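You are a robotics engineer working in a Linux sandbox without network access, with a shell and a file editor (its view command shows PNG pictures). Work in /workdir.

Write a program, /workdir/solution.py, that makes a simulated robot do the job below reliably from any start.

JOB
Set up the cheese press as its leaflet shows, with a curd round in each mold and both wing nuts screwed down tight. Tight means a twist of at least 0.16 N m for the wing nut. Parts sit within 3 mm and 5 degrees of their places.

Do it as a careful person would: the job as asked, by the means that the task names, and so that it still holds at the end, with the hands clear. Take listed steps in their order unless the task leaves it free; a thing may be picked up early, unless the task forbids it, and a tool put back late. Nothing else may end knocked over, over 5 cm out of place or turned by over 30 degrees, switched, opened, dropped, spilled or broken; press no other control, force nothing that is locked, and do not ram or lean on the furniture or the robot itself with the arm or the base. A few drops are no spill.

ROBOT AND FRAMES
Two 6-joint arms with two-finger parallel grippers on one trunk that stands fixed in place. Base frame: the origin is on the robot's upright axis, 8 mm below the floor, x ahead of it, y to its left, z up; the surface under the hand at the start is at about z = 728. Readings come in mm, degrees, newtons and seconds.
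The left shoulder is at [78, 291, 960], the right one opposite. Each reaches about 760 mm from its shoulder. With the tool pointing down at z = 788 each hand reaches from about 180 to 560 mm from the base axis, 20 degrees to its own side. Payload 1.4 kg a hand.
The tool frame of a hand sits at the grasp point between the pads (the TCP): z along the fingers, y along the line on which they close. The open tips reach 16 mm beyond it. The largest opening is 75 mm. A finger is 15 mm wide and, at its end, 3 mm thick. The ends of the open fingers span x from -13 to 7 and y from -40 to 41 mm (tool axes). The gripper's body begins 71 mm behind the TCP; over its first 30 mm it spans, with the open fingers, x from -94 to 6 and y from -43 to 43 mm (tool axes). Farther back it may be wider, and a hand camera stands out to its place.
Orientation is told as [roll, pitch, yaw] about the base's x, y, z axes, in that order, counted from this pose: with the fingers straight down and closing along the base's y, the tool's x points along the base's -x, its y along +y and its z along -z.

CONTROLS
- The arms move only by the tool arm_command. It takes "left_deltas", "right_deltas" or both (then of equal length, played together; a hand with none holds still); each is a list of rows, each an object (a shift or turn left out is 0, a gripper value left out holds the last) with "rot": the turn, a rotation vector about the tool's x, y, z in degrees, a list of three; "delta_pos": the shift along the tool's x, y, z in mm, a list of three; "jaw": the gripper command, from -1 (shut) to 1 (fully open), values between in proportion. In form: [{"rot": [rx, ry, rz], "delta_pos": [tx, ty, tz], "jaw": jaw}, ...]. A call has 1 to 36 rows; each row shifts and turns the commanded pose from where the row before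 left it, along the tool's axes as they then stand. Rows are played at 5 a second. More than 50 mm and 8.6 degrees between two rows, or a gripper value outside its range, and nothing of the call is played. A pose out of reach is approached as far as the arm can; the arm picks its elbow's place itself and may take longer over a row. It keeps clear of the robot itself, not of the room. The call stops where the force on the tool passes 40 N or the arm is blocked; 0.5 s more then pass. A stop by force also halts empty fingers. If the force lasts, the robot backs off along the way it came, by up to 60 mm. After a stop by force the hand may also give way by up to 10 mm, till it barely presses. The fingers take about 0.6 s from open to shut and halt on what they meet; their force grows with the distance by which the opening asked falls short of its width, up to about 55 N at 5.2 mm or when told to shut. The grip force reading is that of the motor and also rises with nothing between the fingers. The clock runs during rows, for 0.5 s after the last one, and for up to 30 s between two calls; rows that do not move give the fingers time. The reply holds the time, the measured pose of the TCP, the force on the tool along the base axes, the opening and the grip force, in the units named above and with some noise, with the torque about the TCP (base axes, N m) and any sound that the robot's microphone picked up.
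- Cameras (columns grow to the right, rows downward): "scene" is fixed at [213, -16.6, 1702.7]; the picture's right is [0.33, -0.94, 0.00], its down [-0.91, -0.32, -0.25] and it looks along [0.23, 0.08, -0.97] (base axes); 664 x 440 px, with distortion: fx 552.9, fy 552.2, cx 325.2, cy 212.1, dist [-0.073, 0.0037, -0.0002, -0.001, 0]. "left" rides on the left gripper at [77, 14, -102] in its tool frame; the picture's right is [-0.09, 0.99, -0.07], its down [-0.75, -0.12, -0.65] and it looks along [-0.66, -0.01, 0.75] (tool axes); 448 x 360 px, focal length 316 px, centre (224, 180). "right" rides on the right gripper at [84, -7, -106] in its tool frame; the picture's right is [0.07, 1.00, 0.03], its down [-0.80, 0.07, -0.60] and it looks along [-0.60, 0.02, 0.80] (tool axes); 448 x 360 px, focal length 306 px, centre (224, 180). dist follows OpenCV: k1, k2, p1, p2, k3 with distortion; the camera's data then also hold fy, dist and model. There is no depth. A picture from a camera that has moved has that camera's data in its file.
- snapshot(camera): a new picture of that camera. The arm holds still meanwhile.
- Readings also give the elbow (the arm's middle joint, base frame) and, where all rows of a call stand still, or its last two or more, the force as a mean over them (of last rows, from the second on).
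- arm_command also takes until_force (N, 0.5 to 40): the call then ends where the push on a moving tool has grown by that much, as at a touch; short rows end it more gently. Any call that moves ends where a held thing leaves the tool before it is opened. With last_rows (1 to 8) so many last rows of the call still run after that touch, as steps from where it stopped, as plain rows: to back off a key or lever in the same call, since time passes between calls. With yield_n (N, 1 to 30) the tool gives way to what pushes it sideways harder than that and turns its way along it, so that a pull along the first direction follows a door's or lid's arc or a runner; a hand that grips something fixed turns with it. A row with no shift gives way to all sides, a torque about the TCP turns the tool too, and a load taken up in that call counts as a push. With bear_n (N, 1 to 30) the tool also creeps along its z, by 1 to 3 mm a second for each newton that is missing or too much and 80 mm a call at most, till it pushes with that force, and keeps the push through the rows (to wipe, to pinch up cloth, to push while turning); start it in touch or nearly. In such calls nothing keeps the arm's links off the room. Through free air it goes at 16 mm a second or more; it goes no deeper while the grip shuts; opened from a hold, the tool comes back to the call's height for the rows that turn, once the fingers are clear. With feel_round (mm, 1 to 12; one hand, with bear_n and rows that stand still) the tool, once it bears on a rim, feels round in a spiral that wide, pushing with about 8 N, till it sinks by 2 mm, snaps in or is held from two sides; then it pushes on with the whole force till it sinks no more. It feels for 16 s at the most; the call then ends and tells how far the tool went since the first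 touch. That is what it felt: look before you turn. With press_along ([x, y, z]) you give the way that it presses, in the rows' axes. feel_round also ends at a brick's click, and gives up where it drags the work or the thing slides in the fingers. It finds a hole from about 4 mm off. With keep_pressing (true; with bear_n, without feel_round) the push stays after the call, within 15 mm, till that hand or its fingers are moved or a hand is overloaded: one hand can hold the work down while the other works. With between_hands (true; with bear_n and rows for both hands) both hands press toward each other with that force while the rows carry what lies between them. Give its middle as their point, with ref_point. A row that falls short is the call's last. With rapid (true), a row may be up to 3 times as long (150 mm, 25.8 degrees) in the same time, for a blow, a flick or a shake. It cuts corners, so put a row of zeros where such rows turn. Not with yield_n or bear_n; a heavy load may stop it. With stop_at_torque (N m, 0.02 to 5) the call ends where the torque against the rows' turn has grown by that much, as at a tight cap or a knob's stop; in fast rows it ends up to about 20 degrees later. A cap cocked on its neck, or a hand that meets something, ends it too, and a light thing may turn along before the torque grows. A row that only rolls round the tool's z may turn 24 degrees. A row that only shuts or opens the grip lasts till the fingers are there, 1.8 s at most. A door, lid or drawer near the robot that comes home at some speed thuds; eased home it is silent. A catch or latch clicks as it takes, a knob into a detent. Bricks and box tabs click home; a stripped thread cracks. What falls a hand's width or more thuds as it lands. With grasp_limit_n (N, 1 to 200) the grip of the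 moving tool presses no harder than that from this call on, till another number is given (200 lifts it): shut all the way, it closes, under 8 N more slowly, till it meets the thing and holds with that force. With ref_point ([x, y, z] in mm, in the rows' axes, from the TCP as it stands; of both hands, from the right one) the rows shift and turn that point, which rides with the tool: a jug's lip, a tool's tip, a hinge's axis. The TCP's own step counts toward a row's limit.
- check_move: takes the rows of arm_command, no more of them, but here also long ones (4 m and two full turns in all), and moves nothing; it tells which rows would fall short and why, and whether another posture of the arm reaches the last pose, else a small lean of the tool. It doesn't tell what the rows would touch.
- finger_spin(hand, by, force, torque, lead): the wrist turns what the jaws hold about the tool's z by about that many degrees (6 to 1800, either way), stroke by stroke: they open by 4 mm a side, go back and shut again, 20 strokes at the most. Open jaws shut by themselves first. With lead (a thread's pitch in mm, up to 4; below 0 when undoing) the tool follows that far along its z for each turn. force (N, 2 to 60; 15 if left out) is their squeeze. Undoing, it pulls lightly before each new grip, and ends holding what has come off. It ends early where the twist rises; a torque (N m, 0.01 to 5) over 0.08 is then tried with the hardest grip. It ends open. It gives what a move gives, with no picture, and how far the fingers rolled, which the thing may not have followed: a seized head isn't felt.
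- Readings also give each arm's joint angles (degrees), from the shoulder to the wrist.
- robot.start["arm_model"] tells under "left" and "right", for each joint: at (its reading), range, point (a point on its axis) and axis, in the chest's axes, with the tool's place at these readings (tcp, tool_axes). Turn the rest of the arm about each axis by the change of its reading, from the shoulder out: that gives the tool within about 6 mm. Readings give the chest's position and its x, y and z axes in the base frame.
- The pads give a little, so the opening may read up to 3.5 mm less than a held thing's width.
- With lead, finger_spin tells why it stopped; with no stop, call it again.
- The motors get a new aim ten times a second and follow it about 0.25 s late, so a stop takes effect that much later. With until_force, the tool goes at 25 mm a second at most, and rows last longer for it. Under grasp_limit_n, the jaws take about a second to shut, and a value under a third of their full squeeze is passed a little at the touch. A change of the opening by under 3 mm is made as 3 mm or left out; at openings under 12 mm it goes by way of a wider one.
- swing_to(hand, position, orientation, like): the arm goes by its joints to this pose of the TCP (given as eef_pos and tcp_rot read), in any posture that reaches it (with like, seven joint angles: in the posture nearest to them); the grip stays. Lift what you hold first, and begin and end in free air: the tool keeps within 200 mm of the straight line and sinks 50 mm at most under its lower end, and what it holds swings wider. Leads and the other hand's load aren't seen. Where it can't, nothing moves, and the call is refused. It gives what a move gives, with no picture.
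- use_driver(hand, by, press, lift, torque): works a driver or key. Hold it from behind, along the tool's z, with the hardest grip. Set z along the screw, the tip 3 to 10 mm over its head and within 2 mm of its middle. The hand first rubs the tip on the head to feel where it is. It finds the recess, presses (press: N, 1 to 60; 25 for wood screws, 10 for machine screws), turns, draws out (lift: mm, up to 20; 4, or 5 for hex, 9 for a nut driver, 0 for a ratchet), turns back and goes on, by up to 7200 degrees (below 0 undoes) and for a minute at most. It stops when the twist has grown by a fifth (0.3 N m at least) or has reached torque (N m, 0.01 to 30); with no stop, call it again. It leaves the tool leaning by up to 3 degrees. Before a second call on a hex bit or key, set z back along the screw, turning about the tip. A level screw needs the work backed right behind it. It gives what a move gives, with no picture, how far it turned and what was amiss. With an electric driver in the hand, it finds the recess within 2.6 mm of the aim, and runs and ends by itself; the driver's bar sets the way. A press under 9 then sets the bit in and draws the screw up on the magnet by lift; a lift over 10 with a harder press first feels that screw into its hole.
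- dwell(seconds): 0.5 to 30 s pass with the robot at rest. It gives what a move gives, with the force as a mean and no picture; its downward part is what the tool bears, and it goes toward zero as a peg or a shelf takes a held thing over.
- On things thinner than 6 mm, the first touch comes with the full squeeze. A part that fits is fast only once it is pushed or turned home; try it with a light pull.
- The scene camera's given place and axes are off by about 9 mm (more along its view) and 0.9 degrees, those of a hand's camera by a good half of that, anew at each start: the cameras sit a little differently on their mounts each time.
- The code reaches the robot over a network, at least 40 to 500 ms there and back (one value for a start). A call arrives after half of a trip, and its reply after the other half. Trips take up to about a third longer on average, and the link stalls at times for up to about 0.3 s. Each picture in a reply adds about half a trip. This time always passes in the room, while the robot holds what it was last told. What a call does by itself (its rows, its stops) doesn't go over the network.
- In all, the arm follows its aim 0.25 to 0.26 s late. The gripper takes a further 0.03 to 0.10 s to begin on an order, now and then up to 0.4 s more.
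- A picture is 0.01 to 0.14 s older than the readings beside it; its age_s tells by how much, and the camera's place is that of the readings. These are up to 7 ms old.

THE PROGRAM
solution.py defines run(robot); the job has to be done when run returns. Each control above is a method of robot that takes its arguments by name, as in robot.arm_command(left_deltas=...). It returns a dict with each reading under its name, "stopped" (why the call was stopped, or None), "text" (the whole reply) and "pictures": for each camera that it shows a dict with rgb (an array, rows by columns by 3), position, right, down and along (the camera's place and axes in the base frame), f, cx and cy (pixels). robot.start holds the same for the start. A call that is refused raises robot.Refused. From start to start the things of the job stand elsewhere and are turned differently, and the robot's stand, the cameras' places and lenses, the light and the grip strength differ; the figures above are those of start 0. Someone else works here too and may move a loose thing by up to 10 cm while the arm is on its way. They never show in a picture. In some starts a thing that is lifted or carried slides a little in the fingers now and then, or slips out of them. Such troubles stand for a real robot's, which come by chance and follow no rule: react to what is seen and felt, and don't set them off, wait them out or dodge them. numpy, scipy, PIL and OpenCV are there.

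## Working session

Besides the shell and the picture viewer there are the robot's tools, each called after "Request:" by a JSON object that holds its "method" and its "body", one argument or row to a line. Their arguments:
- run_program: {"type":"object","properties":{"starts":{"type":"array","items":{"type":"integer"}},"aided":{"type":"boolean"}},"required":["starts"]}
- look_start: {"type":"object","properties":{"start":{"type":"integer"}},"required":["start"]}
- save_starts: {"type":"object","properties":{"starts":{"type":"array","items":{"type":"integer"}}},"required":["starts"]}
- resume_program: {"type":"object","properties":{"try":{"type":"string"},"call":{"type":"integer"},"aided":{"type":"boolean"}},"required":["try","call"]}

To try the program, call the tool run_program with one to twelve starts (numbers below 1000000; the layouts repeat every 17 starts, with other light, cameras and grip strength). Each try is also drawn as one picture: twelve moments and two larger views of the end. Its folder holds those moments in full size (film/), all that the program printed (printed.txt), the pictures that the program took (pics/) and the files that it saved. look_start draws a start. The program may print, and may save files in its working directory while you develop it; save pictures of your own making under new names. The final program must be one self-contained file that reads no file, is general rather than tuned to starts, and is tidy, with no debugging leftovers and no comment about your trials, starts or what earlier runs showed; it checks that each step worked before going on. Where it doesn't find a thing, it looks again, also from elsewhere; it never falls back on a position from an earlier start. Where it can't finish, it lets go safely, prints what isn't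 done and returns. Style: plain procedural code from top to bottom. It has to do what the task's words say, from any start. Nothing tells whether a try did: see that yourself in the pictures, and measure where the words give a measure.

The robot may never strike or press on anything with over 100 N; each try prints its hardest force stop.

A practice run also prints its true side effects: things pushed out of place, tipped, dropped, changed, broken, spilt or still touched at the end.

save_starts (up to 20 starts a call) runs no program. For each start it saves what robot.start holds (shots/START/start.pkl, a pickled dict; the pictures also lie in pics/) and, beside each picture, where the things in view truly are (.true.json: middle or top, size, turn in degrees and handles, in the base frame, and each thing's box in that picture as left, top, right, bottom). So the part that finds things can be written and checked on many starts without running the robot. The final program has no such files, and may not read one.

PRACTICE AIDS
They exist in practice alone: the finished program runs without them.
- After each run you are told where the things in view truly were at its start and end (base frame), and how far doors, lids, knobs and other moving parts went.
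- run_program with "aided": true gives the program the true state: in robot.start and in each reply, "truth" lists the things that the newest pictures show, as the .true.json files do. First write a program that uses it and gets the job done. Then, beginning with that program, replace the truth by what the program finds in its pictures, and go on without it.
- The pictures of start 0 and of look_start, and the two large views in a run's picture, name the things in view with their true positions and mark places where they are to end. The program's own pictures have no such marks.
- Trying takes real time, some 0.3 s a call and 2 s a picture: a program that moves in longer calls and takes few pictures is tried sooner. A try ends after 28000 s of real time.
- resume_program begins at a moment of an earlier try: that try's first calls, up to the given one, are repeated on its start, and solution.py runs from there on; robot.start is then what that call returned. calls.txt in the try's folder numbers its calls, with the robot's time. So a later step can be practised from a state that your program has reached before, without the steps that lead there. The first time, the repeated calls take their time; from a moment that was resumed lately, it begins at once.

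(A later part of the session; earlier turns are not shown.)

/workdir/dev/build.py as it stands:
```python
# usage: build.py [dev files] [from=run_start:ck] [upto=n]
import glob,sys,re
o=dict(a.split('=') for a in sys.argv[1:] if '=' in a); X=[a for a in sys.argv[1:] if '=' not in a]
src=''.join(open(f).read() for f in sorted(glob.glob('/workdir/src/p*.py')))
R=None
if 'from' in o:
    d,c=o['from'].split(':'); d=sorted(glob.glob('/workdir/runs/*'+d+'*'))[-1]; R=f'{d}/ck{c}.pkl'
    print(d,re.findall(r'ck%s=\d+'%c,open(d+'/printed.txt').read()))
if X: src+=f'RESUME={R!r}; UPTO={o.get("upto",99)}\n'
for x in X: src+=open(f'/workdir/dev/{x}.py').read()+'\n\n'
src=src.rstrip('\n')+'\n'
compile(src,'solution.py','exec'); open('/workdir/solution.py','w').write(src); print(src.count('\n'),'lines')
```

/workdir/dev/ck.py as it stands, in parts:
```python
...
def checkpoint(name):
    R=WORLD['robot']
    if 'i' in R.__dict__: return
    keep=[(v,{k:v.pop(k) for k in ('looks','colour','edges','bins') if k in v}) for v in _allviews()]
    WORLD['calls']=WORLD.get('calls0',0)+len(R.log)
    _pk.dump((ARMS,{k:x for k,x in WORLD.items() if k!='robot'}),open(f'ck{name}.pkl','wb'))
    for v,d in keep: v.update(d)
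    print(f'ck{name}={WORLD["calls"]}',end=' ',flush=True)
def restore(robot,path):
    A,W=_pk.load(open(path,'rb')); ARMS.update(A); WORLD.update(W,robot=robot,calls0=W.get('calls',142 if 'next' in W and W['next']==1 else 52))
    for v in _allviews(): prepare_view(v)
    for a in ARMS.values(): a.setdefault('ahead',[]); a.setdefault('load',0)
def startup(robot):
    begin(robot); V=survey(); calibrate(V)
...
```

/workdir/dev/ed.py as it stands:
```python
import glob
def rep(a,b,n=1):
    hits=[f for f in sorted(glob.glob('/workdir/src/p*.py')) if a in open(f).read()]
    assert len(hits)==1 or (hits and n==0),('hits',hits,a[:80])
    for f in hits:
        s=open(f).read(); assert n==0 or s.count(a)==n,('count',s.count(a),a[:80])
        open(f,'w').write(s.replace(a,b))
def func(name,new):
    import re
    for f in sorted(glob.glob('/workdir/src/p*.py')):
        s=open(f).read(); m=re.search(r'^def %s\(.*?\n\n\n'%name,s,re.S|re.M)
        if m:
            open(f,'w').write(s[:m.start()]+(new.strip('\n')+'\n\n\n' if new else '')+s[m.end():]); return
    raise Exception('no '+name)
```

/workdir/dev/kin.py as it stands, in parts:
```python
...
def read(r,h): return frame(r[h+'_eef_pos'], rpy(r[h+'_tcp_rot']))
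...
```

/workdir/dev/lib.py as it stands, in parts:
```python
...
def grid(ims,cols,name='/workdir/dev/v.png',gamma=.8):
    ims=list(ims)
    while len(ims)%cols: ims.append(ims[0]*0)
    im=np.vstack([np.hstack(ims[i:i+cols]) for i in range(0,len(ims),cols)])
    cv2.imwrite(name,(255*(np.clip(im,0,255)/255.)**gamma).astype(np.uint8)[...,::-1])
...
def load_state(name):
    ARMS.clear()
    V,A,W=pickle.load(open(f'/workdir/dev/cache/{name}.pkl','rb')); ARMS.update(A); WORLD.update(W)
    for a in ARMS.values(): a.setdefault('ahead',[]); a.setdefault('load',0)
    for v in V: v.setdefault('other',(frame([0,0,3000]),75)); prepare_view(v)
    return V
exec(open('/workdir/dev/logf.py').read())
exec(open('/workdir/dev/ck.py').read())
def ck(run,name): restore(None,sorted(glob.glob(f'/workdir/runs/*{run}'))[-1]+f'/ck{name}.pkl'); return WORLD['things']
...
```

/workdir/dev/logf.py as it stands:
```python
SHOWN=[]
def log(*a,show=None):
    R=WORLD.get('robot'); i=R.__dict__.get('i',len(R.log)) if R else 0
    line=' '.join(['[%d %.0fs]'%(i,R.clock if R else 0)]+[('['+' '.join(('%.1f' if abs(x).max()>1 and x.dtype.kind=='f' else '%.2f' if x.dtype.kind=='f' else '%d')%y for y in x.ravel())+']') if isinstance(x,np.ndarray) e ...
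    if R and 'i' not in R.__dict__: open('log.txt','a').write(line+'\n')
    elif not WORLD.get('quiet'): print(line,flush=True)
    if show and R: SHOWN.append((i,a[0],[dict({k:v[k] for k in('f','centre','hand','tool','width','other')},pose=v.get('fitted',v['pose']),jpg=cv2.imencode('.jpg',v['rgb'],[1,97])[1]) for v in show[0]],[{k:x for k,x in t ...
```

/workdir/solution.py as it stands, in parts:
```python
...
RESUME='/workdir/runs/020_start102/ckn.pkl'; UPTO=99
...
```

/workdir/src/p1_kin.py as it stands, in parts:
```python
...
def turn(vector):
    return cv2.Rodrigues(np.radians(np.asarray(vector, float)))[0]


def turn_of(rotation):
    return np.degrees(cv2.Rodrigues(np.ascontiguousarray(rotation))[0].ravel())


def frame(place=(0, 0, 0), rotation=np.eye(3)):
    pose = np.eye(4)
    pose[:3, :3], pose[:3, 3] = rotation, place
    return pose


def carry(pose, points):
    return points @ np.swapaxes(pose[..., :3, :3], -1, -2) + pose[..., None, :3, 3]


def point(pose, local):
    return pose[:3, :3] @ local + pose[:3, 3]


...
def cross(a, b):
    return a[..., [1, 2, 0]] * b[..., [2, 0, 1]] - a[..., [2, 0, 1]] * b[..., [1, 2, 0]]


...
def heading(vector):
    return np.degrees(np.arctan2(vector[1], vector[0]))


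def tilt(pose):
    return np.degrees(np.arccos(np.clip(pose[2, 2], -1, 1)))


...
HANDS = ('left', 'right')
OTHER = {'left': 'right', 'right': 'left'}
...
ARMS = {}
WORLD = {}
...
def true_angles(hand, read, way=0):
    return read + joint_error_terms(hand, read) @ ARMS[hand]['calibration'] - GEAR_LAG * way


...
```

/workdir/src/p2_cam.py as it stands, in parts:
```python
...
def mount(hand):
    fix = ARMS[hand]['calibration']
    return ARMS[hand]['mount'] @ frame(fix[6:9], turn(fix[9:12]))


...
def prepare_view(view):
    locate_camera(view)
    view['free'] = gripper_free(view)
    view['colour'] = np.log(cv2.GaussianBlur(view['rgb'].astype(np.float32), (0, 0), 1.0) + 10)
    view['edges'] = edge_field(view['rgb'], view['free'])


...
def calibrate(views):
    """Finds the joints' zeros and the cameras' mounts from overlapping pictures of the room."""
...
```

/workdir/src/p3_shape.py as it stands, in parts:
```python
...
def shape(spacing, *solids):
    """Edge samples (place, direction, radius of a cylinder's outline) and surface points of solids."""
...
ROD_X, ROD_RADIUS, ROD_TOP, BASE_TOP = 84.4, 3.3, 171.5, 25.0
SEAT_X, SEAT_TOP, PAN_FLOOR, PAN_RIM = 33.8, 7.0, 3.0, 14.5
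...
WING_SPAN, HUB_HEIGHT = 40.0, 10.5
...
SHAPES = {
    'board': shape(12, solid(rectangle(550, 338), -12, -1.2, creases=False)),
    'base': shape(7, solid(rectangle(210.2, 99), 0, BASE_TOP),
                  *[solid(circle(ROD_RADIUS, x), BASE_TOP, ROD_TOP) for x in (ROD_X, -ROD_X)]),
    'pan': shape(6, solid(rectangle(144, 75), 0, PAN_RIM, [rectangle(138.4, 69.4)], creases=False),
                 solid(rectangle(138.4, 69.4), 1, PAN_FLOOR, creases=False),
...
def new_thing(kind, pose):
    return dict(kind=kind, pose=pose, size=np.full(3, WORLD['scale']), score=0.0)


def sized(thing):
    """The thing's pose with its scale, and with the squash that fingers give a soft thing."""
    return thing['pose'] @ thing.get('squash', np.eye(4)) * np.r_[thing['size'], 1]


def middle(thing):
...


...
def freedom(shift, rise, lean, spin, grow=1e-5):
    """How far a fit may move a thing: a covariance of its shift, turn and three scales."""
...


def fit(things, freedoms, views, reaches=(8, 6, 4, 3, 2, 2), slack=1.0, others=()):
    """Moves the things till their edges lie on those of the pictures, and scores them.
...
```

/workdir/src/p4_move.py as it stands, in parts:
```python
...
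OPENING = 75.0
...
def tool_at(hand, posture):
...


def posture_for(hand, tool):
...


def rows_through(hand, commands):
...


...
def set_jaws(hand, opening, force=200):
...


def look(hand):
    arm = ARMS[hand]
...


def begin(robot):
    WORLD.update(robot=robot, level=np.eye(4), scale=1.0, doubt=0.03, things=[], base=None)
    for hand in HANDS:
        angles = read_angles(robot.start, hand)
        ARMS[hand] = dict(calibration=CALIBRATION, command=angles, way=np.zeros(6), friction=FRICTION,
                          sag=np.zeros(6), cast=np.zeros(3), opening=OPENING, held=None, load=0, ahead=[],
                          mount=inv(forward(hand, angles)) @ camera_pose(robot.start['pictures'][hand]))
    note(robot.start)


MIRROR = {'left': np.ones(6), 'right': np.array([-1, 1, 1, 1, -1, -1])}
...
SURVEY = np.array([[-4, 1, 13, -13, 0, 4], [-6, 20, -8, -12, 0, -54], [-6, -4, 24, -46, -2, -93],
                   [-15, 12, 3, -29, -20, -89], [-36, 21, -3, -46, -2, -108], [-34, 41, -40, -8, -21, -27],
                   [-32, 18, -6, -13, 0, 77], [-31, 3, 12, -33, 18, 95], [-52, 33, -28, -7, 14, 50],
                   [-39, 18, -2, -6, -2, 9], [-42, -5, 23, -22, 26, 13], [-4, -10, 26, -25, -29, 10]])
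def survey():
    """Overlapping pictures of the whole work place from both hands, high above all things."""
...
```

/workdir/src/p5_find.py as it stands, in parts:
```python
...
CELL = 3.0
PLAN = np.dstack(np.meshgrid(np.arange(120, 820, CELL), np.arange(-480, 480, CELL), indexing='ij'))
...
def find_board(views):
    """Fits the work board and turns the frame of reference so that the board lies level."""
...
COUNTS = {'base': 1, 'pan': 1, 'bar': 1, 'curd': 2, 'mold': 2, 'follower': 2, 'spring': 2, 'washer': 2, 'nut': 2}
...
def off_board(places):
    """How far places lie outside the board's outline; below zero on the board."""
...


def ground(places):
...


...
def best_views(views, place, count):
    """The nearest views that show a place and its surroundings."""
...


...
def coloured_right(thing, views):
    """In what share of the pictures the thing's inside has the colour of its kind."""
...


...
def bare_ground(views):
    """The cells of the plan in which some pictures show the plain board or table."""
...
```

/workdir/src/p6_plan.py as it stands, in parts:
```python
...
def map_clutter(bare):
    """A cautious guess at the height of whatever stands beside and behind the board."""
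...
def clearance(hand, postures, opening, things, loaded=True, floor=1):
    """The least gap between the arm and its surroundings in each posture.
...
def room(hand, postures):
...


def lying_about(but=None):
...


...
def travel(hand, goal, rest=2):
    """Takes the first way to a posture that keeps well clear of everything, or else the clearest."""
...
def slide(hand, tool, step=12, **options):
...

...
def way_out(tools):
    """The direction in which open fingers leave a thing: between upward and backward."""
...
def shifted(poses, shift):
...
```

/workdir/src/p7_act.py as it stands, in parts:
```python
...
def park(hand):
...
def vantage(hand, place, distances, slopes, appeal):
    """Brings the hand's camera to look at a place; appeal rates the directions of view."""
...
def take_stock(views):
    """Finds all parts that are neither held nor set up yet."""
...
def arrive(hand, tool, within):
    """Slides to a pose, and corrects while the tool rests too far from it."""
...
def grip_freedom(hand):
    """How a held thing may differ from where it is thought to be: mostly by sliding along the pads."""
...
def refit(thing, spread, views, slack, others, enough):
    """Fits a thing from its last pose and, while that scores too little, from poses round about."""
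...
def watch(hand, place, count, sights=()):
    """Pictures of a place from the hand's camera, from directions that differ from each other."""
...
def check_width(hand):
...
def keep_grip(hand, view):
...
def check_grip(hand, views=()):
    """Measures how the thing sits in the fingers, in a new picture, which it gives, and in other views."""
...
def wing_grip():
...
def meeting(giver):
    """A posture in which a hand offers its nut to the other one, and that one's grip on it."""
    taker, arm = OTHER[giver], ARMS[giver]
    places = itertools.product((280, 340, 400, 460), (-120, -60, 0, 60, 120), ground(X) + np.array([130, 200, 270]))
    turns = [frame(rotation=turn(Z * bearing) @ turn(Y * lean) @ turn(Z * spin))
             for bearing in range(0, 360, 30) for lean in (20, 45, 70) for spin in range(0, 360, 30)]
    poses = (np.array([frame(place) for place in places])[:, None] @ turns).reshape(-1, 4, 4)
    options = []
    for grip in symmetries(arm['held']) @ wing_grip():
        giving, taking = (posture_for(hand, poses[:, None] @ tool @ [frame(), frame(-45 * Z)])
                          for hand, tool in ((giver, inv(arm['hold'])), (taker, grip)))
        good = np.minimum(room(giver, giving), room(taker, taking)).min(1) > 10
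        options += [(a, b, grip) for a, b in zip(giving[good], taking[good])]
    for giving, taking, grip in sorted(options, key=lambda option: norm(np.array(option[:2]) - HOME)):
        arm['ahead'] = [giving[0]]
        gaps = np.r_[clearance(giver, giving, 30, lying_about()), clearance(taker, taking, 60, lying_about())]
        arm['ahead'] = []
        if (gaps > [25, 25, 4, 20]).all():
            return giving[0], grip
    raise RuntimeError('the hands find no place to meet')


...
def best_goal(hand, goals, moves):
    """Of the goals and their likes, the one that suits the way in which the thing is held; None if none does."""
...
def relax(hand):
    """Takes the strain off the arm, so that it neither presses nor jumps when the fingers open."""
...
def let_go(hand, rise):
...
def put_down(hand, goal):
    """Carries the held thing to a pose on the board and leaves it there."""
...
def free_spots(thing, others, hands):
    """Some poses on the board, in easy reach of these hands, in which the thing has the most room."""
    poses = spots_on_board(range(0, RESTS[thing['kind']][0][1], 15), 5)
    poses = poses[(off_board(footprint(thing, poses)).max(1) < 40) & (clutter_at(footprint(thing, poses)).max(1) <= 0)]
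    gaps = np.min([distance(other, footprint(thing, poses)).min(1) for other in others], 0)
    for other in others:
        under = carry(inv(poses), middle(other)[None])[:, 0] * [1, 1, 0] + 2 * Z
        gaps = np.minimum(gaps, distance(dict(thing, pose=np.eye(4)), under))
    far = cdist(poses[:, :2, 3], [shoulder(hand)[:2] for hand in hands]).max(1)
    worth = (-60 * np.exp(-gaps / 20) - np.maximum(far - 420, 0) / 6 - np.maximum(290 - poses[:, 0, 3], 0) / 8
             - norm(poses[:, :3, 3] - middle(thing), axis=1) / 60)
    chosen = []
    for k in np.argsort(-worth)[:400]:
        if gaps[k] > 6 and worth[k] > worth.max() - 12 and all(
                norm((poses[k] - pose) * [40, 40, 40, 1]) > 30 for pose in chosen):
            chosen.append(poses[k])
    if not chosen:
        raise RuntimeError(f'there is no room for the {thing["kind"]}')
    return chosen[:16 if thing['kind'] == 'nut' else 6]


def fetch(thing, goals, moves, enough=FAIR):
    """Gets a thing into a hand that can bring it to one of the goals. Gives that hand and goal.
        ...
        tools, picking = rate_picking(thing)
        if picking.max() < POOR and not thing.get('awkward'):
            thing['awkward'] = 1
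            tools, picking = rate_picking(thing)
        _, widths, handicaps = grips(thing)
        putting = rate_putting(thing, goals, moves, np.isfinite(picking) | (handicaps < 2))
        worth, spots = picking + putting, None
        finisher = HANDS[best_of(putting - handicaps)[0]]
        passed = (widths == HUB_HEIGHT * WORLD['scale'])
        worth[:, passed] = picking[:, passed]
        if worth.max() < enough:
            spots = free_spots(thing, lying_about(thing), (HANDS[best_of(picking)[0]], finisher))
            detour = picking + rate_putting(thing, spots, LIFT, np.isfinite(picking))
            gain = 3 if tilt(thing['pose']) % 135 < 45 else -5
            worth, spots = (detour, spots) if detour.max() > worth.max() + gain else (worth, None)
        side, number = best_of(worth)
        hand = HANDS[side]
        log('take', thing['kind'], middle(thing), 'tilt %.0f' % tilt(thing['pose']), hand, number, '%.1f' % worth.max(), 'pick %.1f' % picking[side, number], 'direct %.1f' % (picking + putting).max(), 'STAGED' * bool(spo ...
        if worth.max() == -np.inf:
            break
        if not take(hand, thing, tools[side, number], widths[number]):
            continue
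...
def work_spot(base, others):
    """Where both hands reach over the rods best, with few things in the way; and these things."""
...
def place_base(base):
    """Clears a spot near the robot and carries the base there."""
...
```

```bash
cd /workdir/dev; cat > /tmp/e3.py <<'E'
import sys; sys.path.insert(0,'/workdir/dev')
from ed import *
rep("3 if tilt(thing['pose']) % 135 < 45 else -5","3 if abs(thing['pose'][2, 2]) > 0.7 else -5")
rep("passed = (widths == HUB_HEIGHT * WORLD['scale'])","passed = widths == HUB_HEIGHT * WORLD['scale']")
rep("ground(X) + np.array([130, 200, 270])","WORLD['board']['pose'][2, 3] + [130, 200, 270]")
E
python /tmp/e3.py
cat > /workdir/src/p8_set.py <<'E'
# ---------------------------------------------------------------- setting the parts up

# In the leaflet's order: each kind's distance from the base's middle, the height of its place, and
# the height of the top of what it has to pass over or into on its way there.
STACK = {'pan': (0, 27, ROD_TOP), 'curd': (SEAT_X, 34, 34), 'mold': (SEAT_X, 30, 70.4),
         'follower': (SEAT_X, 70.4, 87.6), 'bar': (0, 110.6, ROD_TOP), 'spring': (ROD_X, 128, ROD_TOP),
         'washer': (ROD_X, 153, ROD_TOP), 'nut': (ROD_X, ROD_TOP - 3.3, ROD_TOP)}
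PLACES = [(kind, side * STACK[kind][0]) for kind in STACK for side in (1, -1)[:COUNTS[kind]]]
NUT_SEAT, THREAD_PITCH = 161.7, 1.27
TIGHT = 0.29


def press():
    base = WORLD['base']
    return [base] + [thing for thing in WORLD['things'] if 'rides' in thing]


def part_at(place):
    return next((thing for thing in WORLD['things'] if 'rides' in thing and thing['place'] == place), None)


def on_press(x, height, spin=0):
    return WORLD['base']['pose'] @ frame(np.array([x, 0, height]) * WORLD['scale'], turn(Z * spin))


def in_press(place):
    return point(inv(sized(WORLD['base'])), place)


def spin_on_press(pose):
    return heading(pose[:3, 0] @ WORLD['base']['pose'][:3, :3])


def measure(thing, spread, views, slack):
    """Fits a thing and the press together."""
    parts, trial = [part for part in press() if part is not thing], dict(thing, rides=None)
    fit([*parts, trial], [freedom(2, 1.5, 0.3, 1)] * len(parts) + [spread], views, (8, 6, 4, 3, 3, 2, 2, 2), slack)
    thing.update({key: trial[key] for key in ('pose', 'size', 'score', 'scores', 'shown')})
    if parts[0]['score'] < 0.25:
        raise RuntimeError('the press is not where it was')


def sight(hand):
    """Measures the held thing against the press, with both hands' cameras."""
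    check_width(hand)
    thing, views = ARMS[hand]['held'], [look(hand), look(OTHER[hand])]
    before, was = thing['pose'], WORLD['base']['pose']
    measure(thing, grip_freedom(hand), views, [0.2, 1.5])
    if thing['scores'][0] < 0.42:
        refit(thing, 2 * grip_freedom(hand), views, [0.2, 1.5], press(), 0.5)
        measure(thing, grip_freedom(hand), views, [0.2, 1.5])
    log('sight', 'base', (WORLD['base']['pose'] - was)[:3, 3], WORLD['base']['scores'], thing['kind'], (thing['pose'] - before)[:3, 3], turn_of(thing['pose'][:3, :3] @ before[:3, :3].T), thing['scores'], thing['shown'], show=(views, [thing, *press()]))
    keep_grip(hand, views[0])


def bring(hand, pose, step, rest=2):
    arm = ARMS[hand]
    slide(hand, shifted(pose, arm['lead']) @ inv(arm['hold']), step, rest=rest, free=False)
    check_width(hand)


def lower(hand, pose, step, hole=0, gain=(0.6, 0.6, 0)):
    """Takes the held thing down to a pose and learns by how much the arm misses it. Gives the height left."""
    arm = ARMS[hand]
    bring(hand, pose, step)
    miss = point(arm['held']['pose'] - pose, hole * X)
    arm['lead'] = np.clip(arm['lead'] - np.clip(miss, -3, 3) * gain, -6, 6)
    log('lower', miss @ WORLD['base']['pose'][:3, :3], turn_of(arm['held']['pose'][:3, :3] @ pose[:3, :3].T), 'lead', arm['lead'] @ WORLD['base']['pose'][:3, :3], arm['force'])
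    return miss[2]


def hover(hand, x, spin, moves):
    """Carries the held thing over its place and brings the other hand's camera to watch it there."""
    arm, (_, low, top) = ARMS[hand], STACK[ARMS[hand]['held']['kind']]
    tools = np.array(moves) @ on_press(x, low, spin) @ inv(arm['hold'])
    travel(hand, posture_for(hand, tools[-1]))
    arm.update(ahead=list(posture_for(hand, tools)), lead=np.zeros(3))
    own, closing = (tools[-1] @ mount(hand))[:3, 2], tools[-1, :3, 1]
    vantage(OTHER[hand], on_press(x, top)[:3, 3], (200, 240, 280, 330)[not x:], (15, 25, 35, 50),
            lambda way: 3 * norm(cross(way, own), axis=1) - (4 if x else -2) * (way @ closing) ** 2)
    sight(hand)
    lower(hand, on_press(x, top + (9 if x else 16), spin), 4, gain=0.7)


def search_step(attempt):
    """A shift of the aim that spirals outward once a few attempts have failed."""
    return frame(turn(Z * 137 * attempt) @ X * np.clip(attempt / 3 - 1, 0, 2.5))


def thread(hand, x, top, holes):
    """Dips the held thing on to a top again and again, correcting its aim, till it slides down past it.

    holes are the places along the thing's x that meet a top; a thing with two leans toward the first.
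    """
    thing, lean = ARMS[hand]['held'], frame(rotation=turn(Y * 5 * np.sign(holes[0])))
    for attempt in range(16 * len(holes)):
        sight(hand)
        misses = [in_press(point(sized(thing), hole * X)) - [x + hole, 0, top] for hole in holes]
        log('thread', *misses)
        outside = [hole for hole, miss in zip(holes, misses) if miss[2] > -4 or norm(miss[:2]) > 5]
        if outside:
            aim = (search_step(attempt // len(holes)) @ on_press(x + outside[0], top) @ lean
                   @ frame(-outside[0] * WORLD['scale'] * X))
            bring(hand, shifted(aim, 8 * Z), 6, 1)
            if lower(hand, shifted(aim, -8 * Z), 3.5, outside[0]) > 4:
                bring(hand, shifted(aim, 9 * Z), 6)
        elif lower(hand, on_press(x, top - 16), 5) < 6:
            return
        else:
            bring(hand, on_press(x, top + (9 if x else 16)), 6)
    raise RuntimeError(f'the {thing["kind"]} does not go into its place')


def settle(hand, x, height):
    """Sets the held thing down again and again till it stands on the middle of its place."""
    for attempt in range(12):
        bring(hand, on_press(x, height + 10), 6, 1)
        lower(hand, on_press(x, height - 1), 3.5)
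        sight(hand)
        miss = in_press(ARMS[hand]['held']['pose'][:3, 3]) - [x, 0, height]
        log('settle', miss)
        if norm(miss * [1, 1, 0.3]) < 1.1 + attempt / 8:
            return


def stack(thing, x):
    """Takes a part down to its place and lets go of it. Gives the hand that did it."""
    _, low, top = STACK[thing['kind']]
    rise = (max(top, low + 15) - low + 24) * WORLD['scale']
    moves = [frame(Z * height) for height in np.linspace(0, rise, 2 + int(rise / 35))]
    hand, goal = fetch(thing, [on_press(x, low)], moves, FAIR if x else 1.6 * FAIR)
    ARMS[hand]['hold'] = ARMS[hand]['hold'] @ inv(goal) @ on_press(x, low)
    hover(hand, x, 0, moves)
    if top > low:
        nearer = np.copysign(ROD_X, in_press(ARMS[hand]['tool'][:3, 3])[0])
        thread(hand, x, top, (0,) if x else (nearer, -nearer))
    for height in np.arange(top - 40, low + 12, -30):
        lower(hand, on_press(x, height), 8)
    if thing['kind'] in ('curd', 'mold', 'follower'):
        settle(hand, x, low)
    elif lower(hand, on_press(x, low - 1), 6) > 4:
        settle(hand, x, low)
    let_go(hand, rise)
    return hand


def catch_thread(hand, x, spin):
    """Turns the held nut on the rod's top till it has sunk into the thread."""
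    for attempt in range(10):
        bring(hand, search_step(attempt) @ on_press(x, ROD_TOP + 8, spin), 6, 1)
        lower(hand, search_step(attempt) @ on_press(x, ROD_TOP - 2, spin), 3.5)
        for turned in (50, 100, 150):
            bring(hand, search_step(attempt) @ on_press(x, ROD_TOP - 7, spin - turned), 12)
            log('turn', in_press(ARMS[hand]['held']['pose'][:3, 3]) - [x, 0, ROD_TOP], ARMS[hand]['force'], ARMS[hand]['torque'])
        relax(hand)
        sight(hand)
        miss = in_press(ARMS[hand]['held']['pose'][:3, 3]) - [x, 0, ROD_TOP]
        log('catch', miss)
        if -6.5 < miss[2] < -1.8 and norm(miss[:2]) < 2.5:
            return
        bring(hand, on_press(x, ROD_TOP + 1, spin), 18)
        bring(hand, on_press(x, ROD_TOP + 10, spin), 6)
        sight(hand)
    raise RuntimeError('the nut does not catch the thread')


def start_nut(nut, x):
    """Starts a nut on its rod and lets go of it. Gives the hand that did it."""
    moves = [on_press(x, 0, -turned) @ inv(on_press(x, 0)) for turned in (150, 100, 50, 0)] + [frame(27 * Z)]
    hand, goal = fetch(nut, [on_press(x, STACK['nut'][1], spin) for spin in range(0, 180, 15)], moves, 0.7 * FAIR)
    hover(hand, x, spin_on_press(goal), moves)
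    catch_thread(hand, x, spin_on_press(goal))
    let_go(hand, 30)
    return hand


def sits(thing, place, views, slack):
    """Measures a part on the press. Gives whether it is at its place."""
    kind, x = place
    measure(thing, freedom(2, 2, 3, 2), views, slack)
    miss = in_press(thing['pose'][:3, 3]) - [x, 0, STACK[kind][1]]
    log('SET', kind, x, miss, tilt(thing['pose']), thing['scores'], thing['shown'], coloured_right(thing, views), show=(views, [thing, *press()]))
    return thing['score'] > 0.3 and norm(miss * [1, 1, 0.7]) < (2.6 if abs(x) == SEAT_X else 3.6) and tilt(thing['pose']) < 6


def set_up(place):
    """Takes the handiest loose part of its kind to a place on the press, and checks that it sits there."""
    kind, x = place
    loose = [thing for thing in WORLD['things'] if thing['kind'] == kind and 'rides' not in thing]
    if not loose:
        raise RuntimeError(f'no {kind} is to be seen')
    thing = max(loose, key=lambda thing: (norm(in_press(middle(thing))[:2] - [x, 0]) < 30, middle(thing)[1] * x))
    hand = start_nut(thing, x) if kind == 'nut' else stack(thing, x)
    thing['views'] = [look(hand), look(OTHER[hand])]
    if sits(thing, place, thing['views'], [0.2, 1.5]):
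        thing.update(rides=WORLD['base'], place=place, height=STACK[kind][1], views=[])
    elif thing['score'] < 0.4:
        raise RuntimeError(f'the {kind} did not stay at its place')


def stroke(hand, nut, x, spin, last):
    """Turns the gripped nut clockwise, a step at a time, till the last spin or till it is tight."""
    arm, twists = ARMS[hand], nut.setdefault('twists', [])
    while spin > last:
        idle = np.median(twists) if len(twists) > 8 else 0.1
        step = 6 if max(twists[-3:], default=0) > idle + 0.08 else 18 if nut['height'] < NUT_SEAT + 2.6 else 45
        spin, nut['height'] = max(spin - step, last), nut['height'] - THREAD_PITCH * min(step, spin - last) / 360
        nut['pose'] = on_press(x, max(nut['height'], NUT_SEAT), spin)
        if slide(hand, nut['pose'] @ wing_grip(), 18, free=False) or arm['width'] < 0.85 * WING_SPAN * WORLD['scale']:
            return
        twists.append(arm['torque'][2])
        log('twist', '%.0f' % spin, nut['height'], arm['torque'][2], arm['force'], (inv(nut['pose']) @ arm['tool'] @ inv(wing_grip()))[:3, 3], arm['width'])
        if twists[-1] > idle + TIGHT and max(twists[-3:-1], default=1) > idle + 0.08:
            nut['tight'] = True
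            return


def screw_down(nut, x):
    """Runs a started nut down and tightens it, half a turn at a time."""
    hand = 'left' if x > 0 else 'right'
    spins = np.arange(0, 360, 5)
    tools = [[on_press(x, ROD_TOP, spin - turned) @ wing_grip() for spin in spins] for turned in range(-20, 181, 20)]
    first = spins[room(hand, posture_for(hand, np.array(tools))).min(0).argmax()]
    park(OTHER[hand])
    ARMS[hand]['opening'] = 62
    travel(hand, posture_for(hand, on_press(x, ROD_TOP + 22, first) @ wing_grip()), rest=3)
    for _ in range(26):
        view = look(hand)
        measure(nut, freedom(0.7, 1, 0.5, 10), [view], [0.2])
        refit(nut, freedom(0.7, 1, 0.5, 30), [view], [0.2], press(), 0.42)
        spin = first + 20 - (first + 20 - spin_on_press(nut['pose'])) % 180
        log('stroke', '%.0f' % first, '%.0f' % spin, in_press(nut['pose'][:3, 3]), nut['score'], WORLD['base']['score'], show=([view], [nut, *press()]))
        arrive(hand, on_press(x, max(nut['height'], NUT_SEAT), spin) @ wing_grip(), 2.5)
        set_jaws(hand, 0)
        if abs(ARMS[hand]['width'] / WORLD['scale'] - WING_SPAN) < 4:
            stroke(hand, nut, x, spin, first - 180)
        relax(hand)
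        set_jaws(hand, 62)
        if nut.get('tight'):
            slide(hand, shifted(ARMS[hand]['tool'], 32 * Z))
            return
        for spin in (first - 90, first):
            slide(hand, on_press(x, max(nut['height'], NUT_SEAT) + 3, spin) @ wing_grip(), 24, rest=2 * (spin == first))
    raise RuntimeError('a nut does not get tight')


E
cat > /workdir/src/p9_run.py <<'E'
# ---------------------------------------------------------------- the job, and getting over mishaps

def attempt(action, *arguments):
    """Runs an action. Gives whether it went through."""
    try:
        action(*arguments)
        return True
    except (RuntimeError, WORLD['robot'].Refused) as mishap:
        print(f'Mishap: {mishap}.')
        log('MISHAP', mishap)
        return False


def put_away(hand):
    """Lifts the held thing clear of the press and puts it on the board."""
    arm, thing = ARMS[hand], ARMS[hand]['held']
    check_grip(hand)
    if WORLD['base'] and (abs(in_press(middle(thing))[:2]) < [110, 50]).all():
        rise = STACK[thing['kind']][2] + 20 - in_press(thing['pose'][:3, 3])[2]
        slide(hand, shifted(arm['tool'], max(rise, 0) * Z), 8)
    spots = [] if thing['kind'] == 'base' else free_spots(thing, lying_about(), [hand])
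    goal = best_goal(hand, spots, LIFT) if spots else None
    put_down(hand, best_goal(hand, [thing['source']], LIFT) if goal is None else goal)


def withdraw(hand):
    """Opens the fingers where they are and backs away."""
    arm = ARMS[hand]
    relax(hand)
    arm.update(held=None, load=0, ahead=[], sag=np.zeros(6))
    set_jaws(hand, max(arm['width'] + 14, 45))
    if clearance(hand, arm['posture'][None], arm['width'], lying_about())[0] < 20:
        slide(hand, shifted(arm['tool'], 30 * way_out(arm['tool'])))


def clear_hands():
    for hand in sorted(HANDS, key=lambda hand: bool(ARMS[hand]['held'])):
        if ARMS[hand]['held']:
            attempt(put_away, hand)
        attempt(withdraw, hand)
        attempt(park, hand)
        attempt(set_jaws, hand, OPENING)


def look_round():
    """Pictures of the whole work place, from other places than before."""
    views = []
    for hand in HANDS:
        for posture in SURVEY * MIRROR[hand] + WORLD['chance'].uniform(-6, 6, SURVEY.shape):
            if room(hand, posture) > 0 and clearance(hand, posture[None], OPENING, lying_about())[0] > 20:
                travel(hand, posture, rest=3)
                views.append(look(hand))
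        park(hand)
    return views


def review_press(views):
    """Finds the press again, and which parts sit on it; the others count as loose."""
    base = WORLD['base']
    before = base['pose']
    refit(base, freedom(15, 2, 0.5, 10), best_views(views, middle(base), 10), 1, press(), 0.45)
    log('review', (base['pose'] - before)[:3, 3], base['score'])
    if len(press()) == 1 and (base['score'] < 0.4 or norm(base['pose'] - before) > 25):
        WORLD['base'] = None
        return
    for part in press()[1:]:
        part['pose'] = base['pose'] @ inv(before) @ part['pose']
    close = []
    for hand in HANDS:
        close += watch(hand, on_press(0, 100)[:3, 3], 2)
        park(hand)
    for kind, x in PLACES:
        part = part_at((kind, x)) or new_thing(kind, on_press(x, STACK[kind][1]))
        if 'rides' in part and (kind == 'nut' or any(STACK[other['kind']][1] > STACK[kind][1] + 36 or (kind, other['kind']) == ('curd', 'mold') for other in press()[1:])):
            continue
        WORLD['things'] = lying_about(part)
        if sits(part, (kind, x), close, 1):
            WORLD['things'].append(dict(part, rides=base, place=(kind, x), height=STACK[kind][1]))
        elif x <= 0:
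            break


def recover():
    clear_hands()
    views = look_round()
    if WORLD['base']:
        review_press(views)
    take_stock(views)


def first_look():
    views = survey()
    calibrate(views)
    for view in views:
        prepare_view(view)
    find_board(views)
    take_stock(views)
    for hand in HANDS:
        set_jaws(hand, OPENING)


def undone():
    return [place for place in PLACES if not part_at(place) or not part_at(place).get('tight', place[0] != 'nut')]


def next_step():
    place = undone()[0]
    if not WORLD['base']:
        bases = [thing for thing in WORLD['things'] if thing['kind'] == 'base']
        if not bases:
            raise RuntimeError('the base is not to be seen')
        place_base(bases[0])
    elif part_at(place):
        screw_down(part_at(place), place[1])
    else:
        set_up(place)


def run(robot):
    begin(robot)
    first_look()
    mishaps = 0
    for _ in range(3 * len(PLACES)):
        if not undone() or mishaps == 10:
            break
        if not attempt(next_step):
            mishaps += 1
            attempt(recover)
    clear_hands()
    for kind, x in undone():
        print('Not done: the', ('right ', '', 'left ')[int(np.sign(x)) + 1] + kind)
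E
cat > /workdir/dev/x5.py <<'E'
_NAMES={'press base':'base','drip pan':'pan','pressure bar':'bar','curd round':'curd','cheese mold':'mold','wooden follower':'follower','blue spring':'spring','thick washer':'washer','wing nut':'nut'}
def run(robot):
    if RESUME: restore(robot,RESUME)
    else:
        begin(robot); first_look(); WORLD['step']=0
        log('stock %.3f'%WORLD['scale'],' '.join(t['kind'][:3]+str(int(100*t['worth'])) for t in WORLD['things'])); checkpoint(0)
    mishaps=0
    while undone() and mishaps<MISHAPS and WORLD['step']<UPTO:
        log('STEP',WORLD['step']+1,undone()[0] if WORLD['base'] else 'base')
        if not attempt(next_step):
            mishaps+=1; print('at step',WORLD['step']+1,undone()[0])
            if mishaps<MISHAPS: attempt(recover)
        WORLD['step']+=1; checkpoint(WORLD['step'])
    if WORLD['step']<UPTO: clear_hands()
    print('undone',len(undone()),undone()[:1])
E
cd /workdir/dev; python - <<'E'
import sys; sys.path.insert(0,'/workdir/dev')
from ed import *
rep("things=[], base=None)","things=[], base=None,\n                 chance=np.random.default_rng(0))")
s=open('/workdir/dev/build.py').read()
s=s.replace('UPTO={o.get("upto",99)}','UPTO={o.get("upto",26)}; MISHAPS={o.get("mis",3)}').replace("open(d+'/printed.txt')","open(d+'/log.txt')")
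open('/workdir/dev/build.py','w').write(s)
s=open('/workdir/dev/ck.py').read()
s=s.replace("""print(f'ck{name}={WORLD["calls"]}',end=' ',flush=True)""","""log(f'ck{name}={WORLD["calls"]}')""")
s=s.replace("a.setdefault('load',0)","a.setdefault('load',0)\n    WORLD.setdefault('base',None); WORLD.setdefault('chance',np.random.default_rng(0))")
open('/workdir/dev/ck.py','w').write(s)
E
grep -n "attempt" /workdir/src/p[1-8]*.py | head -30
```

```text
/workdir/src/p8_set.py:85:def search_step(attempt):
/workdir/src/p8_set.py:86:    """A shift of the aim that spirals outward once a few attempts have failed."""
/workdir/src/p8_set.py:87:    return frame(turn(Z * 137 * attempt) @ X * np.clip(attempt / 3 - 1, 0, 2.5))
/workdir/src/p8_set.py:96:    for attempt in range(16 * len(holes)):
/workdir/src/p8_set.py:102:            aim = (search_step(attempt // len(holes)) @ on_press(x + outside[0], top) @ lean
/workdir/src/p8_set.py:116:    for attempt in range(12):
/workdir/src/p8_set.py:122:        if norm(miss * [1, 1, 0.3]) < 1.1 + attempt / 8:
/workdir/src/p8_set.py:149:    for attempt in range(10):
/workdir/src/p8_set.py:150:        bring(hand, search_step(attempt) @ on_press(x, ROD_TOP + 8, spin), 6, 1)
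/workdir/src/p8_set.py:151:        lower(hand, search_step(attempt) @ on_press(x, ROD_TOP - 2, spin), 3.5)
/workdir/src/p8_set.py:153:            bring(hand, search_step(attempt) @ on_press(x, ROD_TOP - 7, spin - turned), 12)
```

```bash
cd /workdir/dev; sed -i 's/\battempt(/succeeds(/g' ../src/p9_run.py x5.py; cat > dry.py <<'E'
# dry run of the planning with a perfect arm: dry.py dN | run:ck
from lib import *
import warnings,traceback; warnings.simplefilter('ignore')
import lib
G=lib.__dict__; ROWS=[0]; EXPECT={}
class Rb:
    class Refused(Exception): pass
def _send(hand,commands,**o):
    a=ARMS[hand]; ROWS[0]+=len(commands)+4; assert np.isfinite(commands).all(),'nan'
    for r in rows_through(hand,commands): assert norm(r['delta_pos'])<50 and norm(r['rot'])<8.6,r
    a['command']=a['angles']=commands[-1]; a['friction']=np.zeros(6); a['sag']=np.zeros(6); a['load']=0
    a['width']=a['opening'] or EXPECT.get(hand,40*WORLD['scale'])
    a['posture']=true_angles(hand,a['angles'],a['way']); a['tool']=tool_at(hand,a['posture'])
    if a['held']: a['held']['pose']=a['tool']@a['hold']
    n=[t for t in WORLD['things'] if 'twists' in t and not t.get('tight')]
    a['torque']=Z*(.1+(max(0,NUT_SEAT-n[0]['height'])*3.5 if n else 0))
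def _look(hand):
    a=ARMS[hand]; p=a['tool']@mount(hand); return dict(pose=p,fitted=p,hand=hand)
def _fit(things,fr,views,*a,**k):
    for t in things:
        t.update(score=.9,scores=np.ones(len(views)),shown=np.ones(len(views),int))
        if t['kind']=='nut' and WORLD['base'] and abs(in_press(t['pose'][:3,3])[2]-ROD_TOP+7)<1 and 'height' not in t: t['pose']=shifted(t['pose'],3*Z)
    for v in views: v['fitted']=v['pose']
_close=close_on
def _close_on(h,t,w): EXPECT[h]=w; r=_close(h,t,w); ARMS[h]['load']=0; return r
_sd=screw_down
def _screw(n,x): EXPECT.clear(); _sd(n,x)
def _log(*a,show=None):
    if a[0]=='take' and (VERB or a[-2] or a[-1] or float(a[6])<-14): print('  ',*a[1:],flush=True)
    if a[0] in('spot',) or VERB and a[0]=='goal': print('  ',*a)
G.update(send=_send,look=_look,fit=_fit,close_on=_close_on,screw_down=_screw,log=_log,coloured_right=lambda *a:1)
VERB='v' in sys.argv
for n in [a for a in sys.argv[1:] if a!='v']:
    WORLD.clear(); WORLD['level']=np.eye(4)
    if ':' in n: ck(*n.split(':'))
    else:
        V=load_state(f'd{n}'); map_clutter(bare_ground(V)); WORLD['base']=None
        for t in WORLD['things']: t['views']=[]
    WORLD['robot']=Rb; print(n); t0=time.time(); ROWS[0]=0
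    for h in HANDS: ARMS[h]['opening']=75; _send(h,ARMS[h]['angles'][None]) if 0 else ARMS[h].update(command=ARMS[h]['angles'])
    try:
        for _ in range(20):
            if undone(): next_step()
        clear_hands()
    except RuntimeError as e: print('   FAIL',undone()[0],e,[f.name for f in traceback.extract_tb(e.__traceback__)][2:])
    print('   cpu %.0f s, motion %.0f s, undone %d'%(time.time()-t0,ROWS[0]/5,len(undone())),flush=True)
E
python dry.py 102 v
```

```text
102
   spot [318.   -3.  738.9] ['pan']
   pan [338.42  13.96 750.09] tilt 1 left 66 -8.9 pick -6.9 direct -8.9  
   goal left -2.1 [240.  240.  738.9]
   base [455.96  -6.86 831.51] tilt 0 right 262 -4.2 pick -2.3 direct -4.2  
   goal right -1.9 [318.   -3.  738.9]
   pan [239.87 240.03 747.78] tilt 0 left 17 -14.4 pick -10.5 direct -14.4  
   goal left -3.9 [317.96  -3.02 764.41]
   curd [376.29 211.58 758.23] tilt 1 left 11 -5.3 pick -3.7 direct -5.3  
   goal left -1.6 [317.96  31.42 771.54]
   curd [ 438.16 -214.6   758.1 ] tilt 1 right 11 -5.2 pick -3.7 direct -5.2  
   goal right -1.6 [317.96 -37.46 771.54]
   mold [565.12 198.03 763.17] tilt 15 left 14 -9.0 pick -6.9 direct -9.0  
   goal left -2.2 [317.96  31.42 767.47]
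   mold [ 550.41 -151.78  762.06] tilt 24 right 7 -10.1 pick -5.7 direct -10.1  
   goal right -4.5 [317.96 -37.46 767.47]
   follower [556.18 106.12 753.86] tilt 20 left 7 -8.0 pick -5.7 direct -8.0  
   goal left -2.3 [317.96  31.42 808.63]
   follower [ 332.08 -190.3   760.41] tilt 1 right 11 -3.3 pick -1.7 direct -3.3  
   goal right -1.6 [317.96 -37.46 808.63]
   bar [221.57  -4.6  747.12] tilt 2 right 31 -7.2 pick -4.9 direct -7.2  
   goal right -2.3 [317.97  -3.02 849.59]
   spring [443.42 124.24 752.61] tilt 1 left 11 -7.2 pick -5.6 direct -7.2  
   goal left -1.6 [317.97  82.98 867.32]
   spring [ 250.49 -145.14  751.98] tilt 0 right 11 -8.0 pick -6.3 direct -8.0  
   goal right -1.6 [317.97 -89.02 867.33]
   washer [301.42 202.28 743.11] tilt 0 left 10 -4.1 pick -2.4 direct -4.1  
   goal left -1.6 [317.97  82.99 892.79]
   washer [ 271.81 -182.39  743.23] tilt 3 right 11 -5.2 pick -3.2 direct -5.2  
   goal right -1.9 [317.97 -89.01 892.8 ]
   nut [234.47 136.06 747.38] tilt 90 right 51 -3.9 pick -3.9 direct -inf  
   goal left -1.6 [317.97  82.99 908.28]
   nut [ 275.28 -245.18  749.55] tilt 1 right 10 -4.1 pick -2.5 direct -4.1  
   goal right -1.6 [317.97 -89.01 908.29]
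   cpu 22 s, motion 1275 s, undone 0
```

```bash
cd /workdir/dev; python - <<'E'
from ed import *
rep("""    worth = (-60 * np.exp(-gaps / 20) - np.maximum(far - 420, 0) / 6 - np.maximum(290 - poses[:, 0, 3], 0) / 8
             - norm(poses[:, :3, 3] - middle(thing), axis=1) / 60)""",
"""    cramped = np.maximum(290 - poses[:, 0, 3], 0) * SHAPES[thing['kind']]['reach'] / 150
    worth = (-60 * np.exp(-gaps / 20) - np.maximum(far - 420, 0) / 6 - cramped
             - norm(poses[:, :3, 3] - middle(thing), axis=1) / 60)""")
rep("worth[:, passed] = picking[:, passed]","worth[:, passed] = picking[:, passed] - [[7 * (hand == finisher)] for hand in HANDS]")
E
(python dry.py 102 103 104 105 106 107 > /tmp/a.txt 2>&1 &  python dry.py 108 109 110 111 112 113 > /tmp/b.txt 2>&1; wait); cat /tmp/a.txt /tmp/b.txt
```

```text
102
   spot [318.   -3.  738.9] ['pan']
   FAIL ('pan', 0) there is no room for the pan ['place_base', 'free_spots']
   cpu 1 s, motion 0 s, undone 14
103
   spot [399.    -3.   715.91] ['pan', 'curd', 'spring']
   mold [ 692.69 -147.18  740.39] tilt 20 right 28 -13.9 pick -11.9 direct -22.7 STAGED 
   bar [308.78 100.64 710.77] tilt 1 left 34 -13.2 pick -10.4 direct -23.9 STAGED 
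   bar [509.95  30.02 722.78] tilt 0 left 21 -22.9 pick -20.5 direct -22.9  
   FAIL ('washer', -84.4) no free way for the right arm ['set_up', 'stack', 'fetch', 'take', 'reach_for', 'travel']
   cpu 19 s, motion 620 s, undone 3
104
   spot [372.    -3.   726.31] ['pan', 'bar', 'spring', 'washer']
   bar [359.84 210.03 732.89] tilt 0 left 22 -19.9 pick -16.6 direct -19.9  
   washer [374.83 135.09 728.62] tilt 0 right 12 -21.1 pick -18.8 direct -21.1  
   FAIL ('washer', -84.4) no free way for the right arm ['set_up', 'stack', 'fetch', 'take', 'reach_for', 'travel']
   cpu 22 s, motion 602 s, undone 3
105
   spot [345.    15.   729.34] ['pan']
   spring [182.19 -24.81 725.87] tilt 92 left 1102 -82.6 pick -79.4 direct -82.6  AWKWARD
   washer [171.84 233.37 721.91] tilt 8 left 424 -23.8 pick -21.8 direct -23.8  AWKWARD
   nut [544.96 283.34 724.25] tilt 97 left 76 -23.8 pick -16.8 direct -inf  
   cpu 27 s, motion 1342 s, undone 0
106
   spot [336.    15.   718.31] ['pan', 'bar', 'spring', 'spring', 'washer']
   mold [665.47 -97.02 744.04] tilt 26 left 0 -inf pick -inf direct -inf  
   FAIL ('mold', -33.8) a mold could not be picked up ['set_up', 'stack', 'fetch']
   cpu 10 s, motion 318 s, undone 10
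107
   spot [399.    -3.   732.18] ['pan', 'bar']
   bar [393.42  -3.58 739.07] tilt 3 left 40 -25.2 pick -23.1 direct -25.2  
   FAIL ('pan', 0) the right camera cannot look there ['place_base', 'put_down', 'watch', 'vantage']
   cpu 2 s, motion 87 s, undone 14
108
   spot [345.   -21.   728.44] ['pan']
   curd [625.53  39.83 738.71] tilt 90 left 39 -20.1 pick -10.8 direct -20.1  
   FAIL ('curd', 33.8) no free way for the left arm ['set_up', 'stack', 'hover', 'travel']
   cpu 10 s, motion 134 s, undone 13
109
   spot [363.    -3.   732.88] ['pan', 'bar']
   curd [724.62  68.04 743.22] tilt 86 left 39 -34.1 pick -28.2 direct -34.1  
   bar [389.93 165.03 739.79] tilt 0 left 30 -19.7 pick -17.5 direct -19.7  
   cpu 24 s, motion 1344 s, undone 0
110
   spot [372.    -3.   730.98] ['pan', 'follower']
   cpu 16 s, motion 1306 s, undone 0
111
   spot [363.  -12.  722.2] ['pan', 'bar', 'washer']
   washer [449.78 120.1  724.71] tilt 0 left 10 -16.1 pick -14.4 direct -16.1  
   nut [660.17  10.02 730.64] tilt 89 right 485 -30.3 pick -23.5 direct -inf STAGED AWKWARD
   cpu 28 s, motion 1423 s, undone 0
112
   spot [399.    -3.   728.61] ['pan', 'bar', 'washer']
   bar [371.54 -86.12 735.85] tilt 2 right 31 -17.2 pick -15.4 direct -17.2  
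   bar [ 479.83 -135.08  735.46] tilt 0 right 30 -20.3 pick -18.1 direct -20.3  
   washer [374.83 180.07 731.05] tilt 0 left 10 -17.1 pick -14.9 direct -17.1  
   nut [448.63 150.8  737.11] tilt 92 left 54 -14.6 pick -7.6 direct -inf  
   nut [ 358.98 -337.67  735.15] tilt 94 right 47 -26.8 pick -19.8 direct -inf  
   cpu 23 s, motion 1444 s, undone 0
113
   spot [390.   -21.   725.73] ['pan', 'bar']
   bar [376.86   8.15 733.07] tilt 3 left 50 -23.5 pick -21.2 direct -23.5  
   FAIL ('pan', 0) the right camera cannot look there ['place_base', 'put_down', 'watch', 'vantage']
   cpu 2 s, motion 79 s, undone 14
```

```bash
cd /workdir/dev; cat >> lib.py <<'E'
def topview(title='',k=.45):
    im=np.zeros(PLAN.shape[:2]+(3,),np.uint8)+90; im[off_board(PLAN)<0]=(60,110,130); im[WORLD['clutter']>0]=(60,40,40); im[PLAN[...,0]<170]//=2
    im=cv2.resize(im[::-1,::-1],None,fx=CELL*k,fy=CELL*k,interpolation=cv2.INTER_NEAREST); H,W=im.shape[:2]
    C=dict(base=(170,110,50),pan=(240,240,240),bar=(220,150,120),curd=(240,220,60),mold=(200,200,200),follower=(130,70,20),spring=(30,30,255),washer=(0,0,0),nut=(255,0,255))
    for t in WORLD['things']:
        p=(carry(sized(t),SHAPES[t['kind']]['skin'])[:,:2]-PLAN[0,0])*k
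        cv2.fillConvexPoly(im,cv2.convexHull(np.c_[W-p[:,1],H-p[:,0]].astype(np.int32)),C[t['kind']])
    cv2.putText(im,str(title),(4,16),0,.5,(255,255,0),1); return im
E
cat > t19.py <<'E'
from lib import *
import warnings; warnings.simplefilter('ignore')
I=[]
for n in range(102,114):
    V=load_state(f'd{n}'); map_clutter(bare_ground(V)); T=WORLD['things']; im=topview(n); spot,way=work_spot(T[0],T[1:]); H,W=im.shape[:2]
    p=(carry(spot,SHAPES['base']['skin'])[:,:2]-PLAN[0,0])*.45; cv2.polylines(im,[cv2.convexHull(np.c_[W-p[:,1],H-p[:,0]].astype(np.int32))],True,(0,255,0)); I.append(im)
    for t in T: t['views']=[]
    WORLD['base']=None; pickle.dump((ARMS,{k:x for k,x in WORLD.items() if k!='robot'}),open(f'cache/p{n}.pkl','wb'))
grid(I,3,gamma=1)
E
python t19.py; python - <<'E'
s=open('/workdir/dev/dry.py').read()
s=s.replace("""    else:
        V=load_state(f'd{n}'); map_clutter(bare_ground(V)); WORLD['base']=None
        for t in WORLD['things']: t['views']=[]
""","""    else: restore(None,f'/workdir/dev/cache/p{n}.pkl')
""").replace("            if undone(): next_step()\n","            if undone(): next_step()\n            if _==0: cv2.imwrite(f'/tmp/top{n}.png',topview(n)[...,::-1])\n")
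open('/workdir/dev/dry.py','w').write(s)
E
```

```text
(no output)
```

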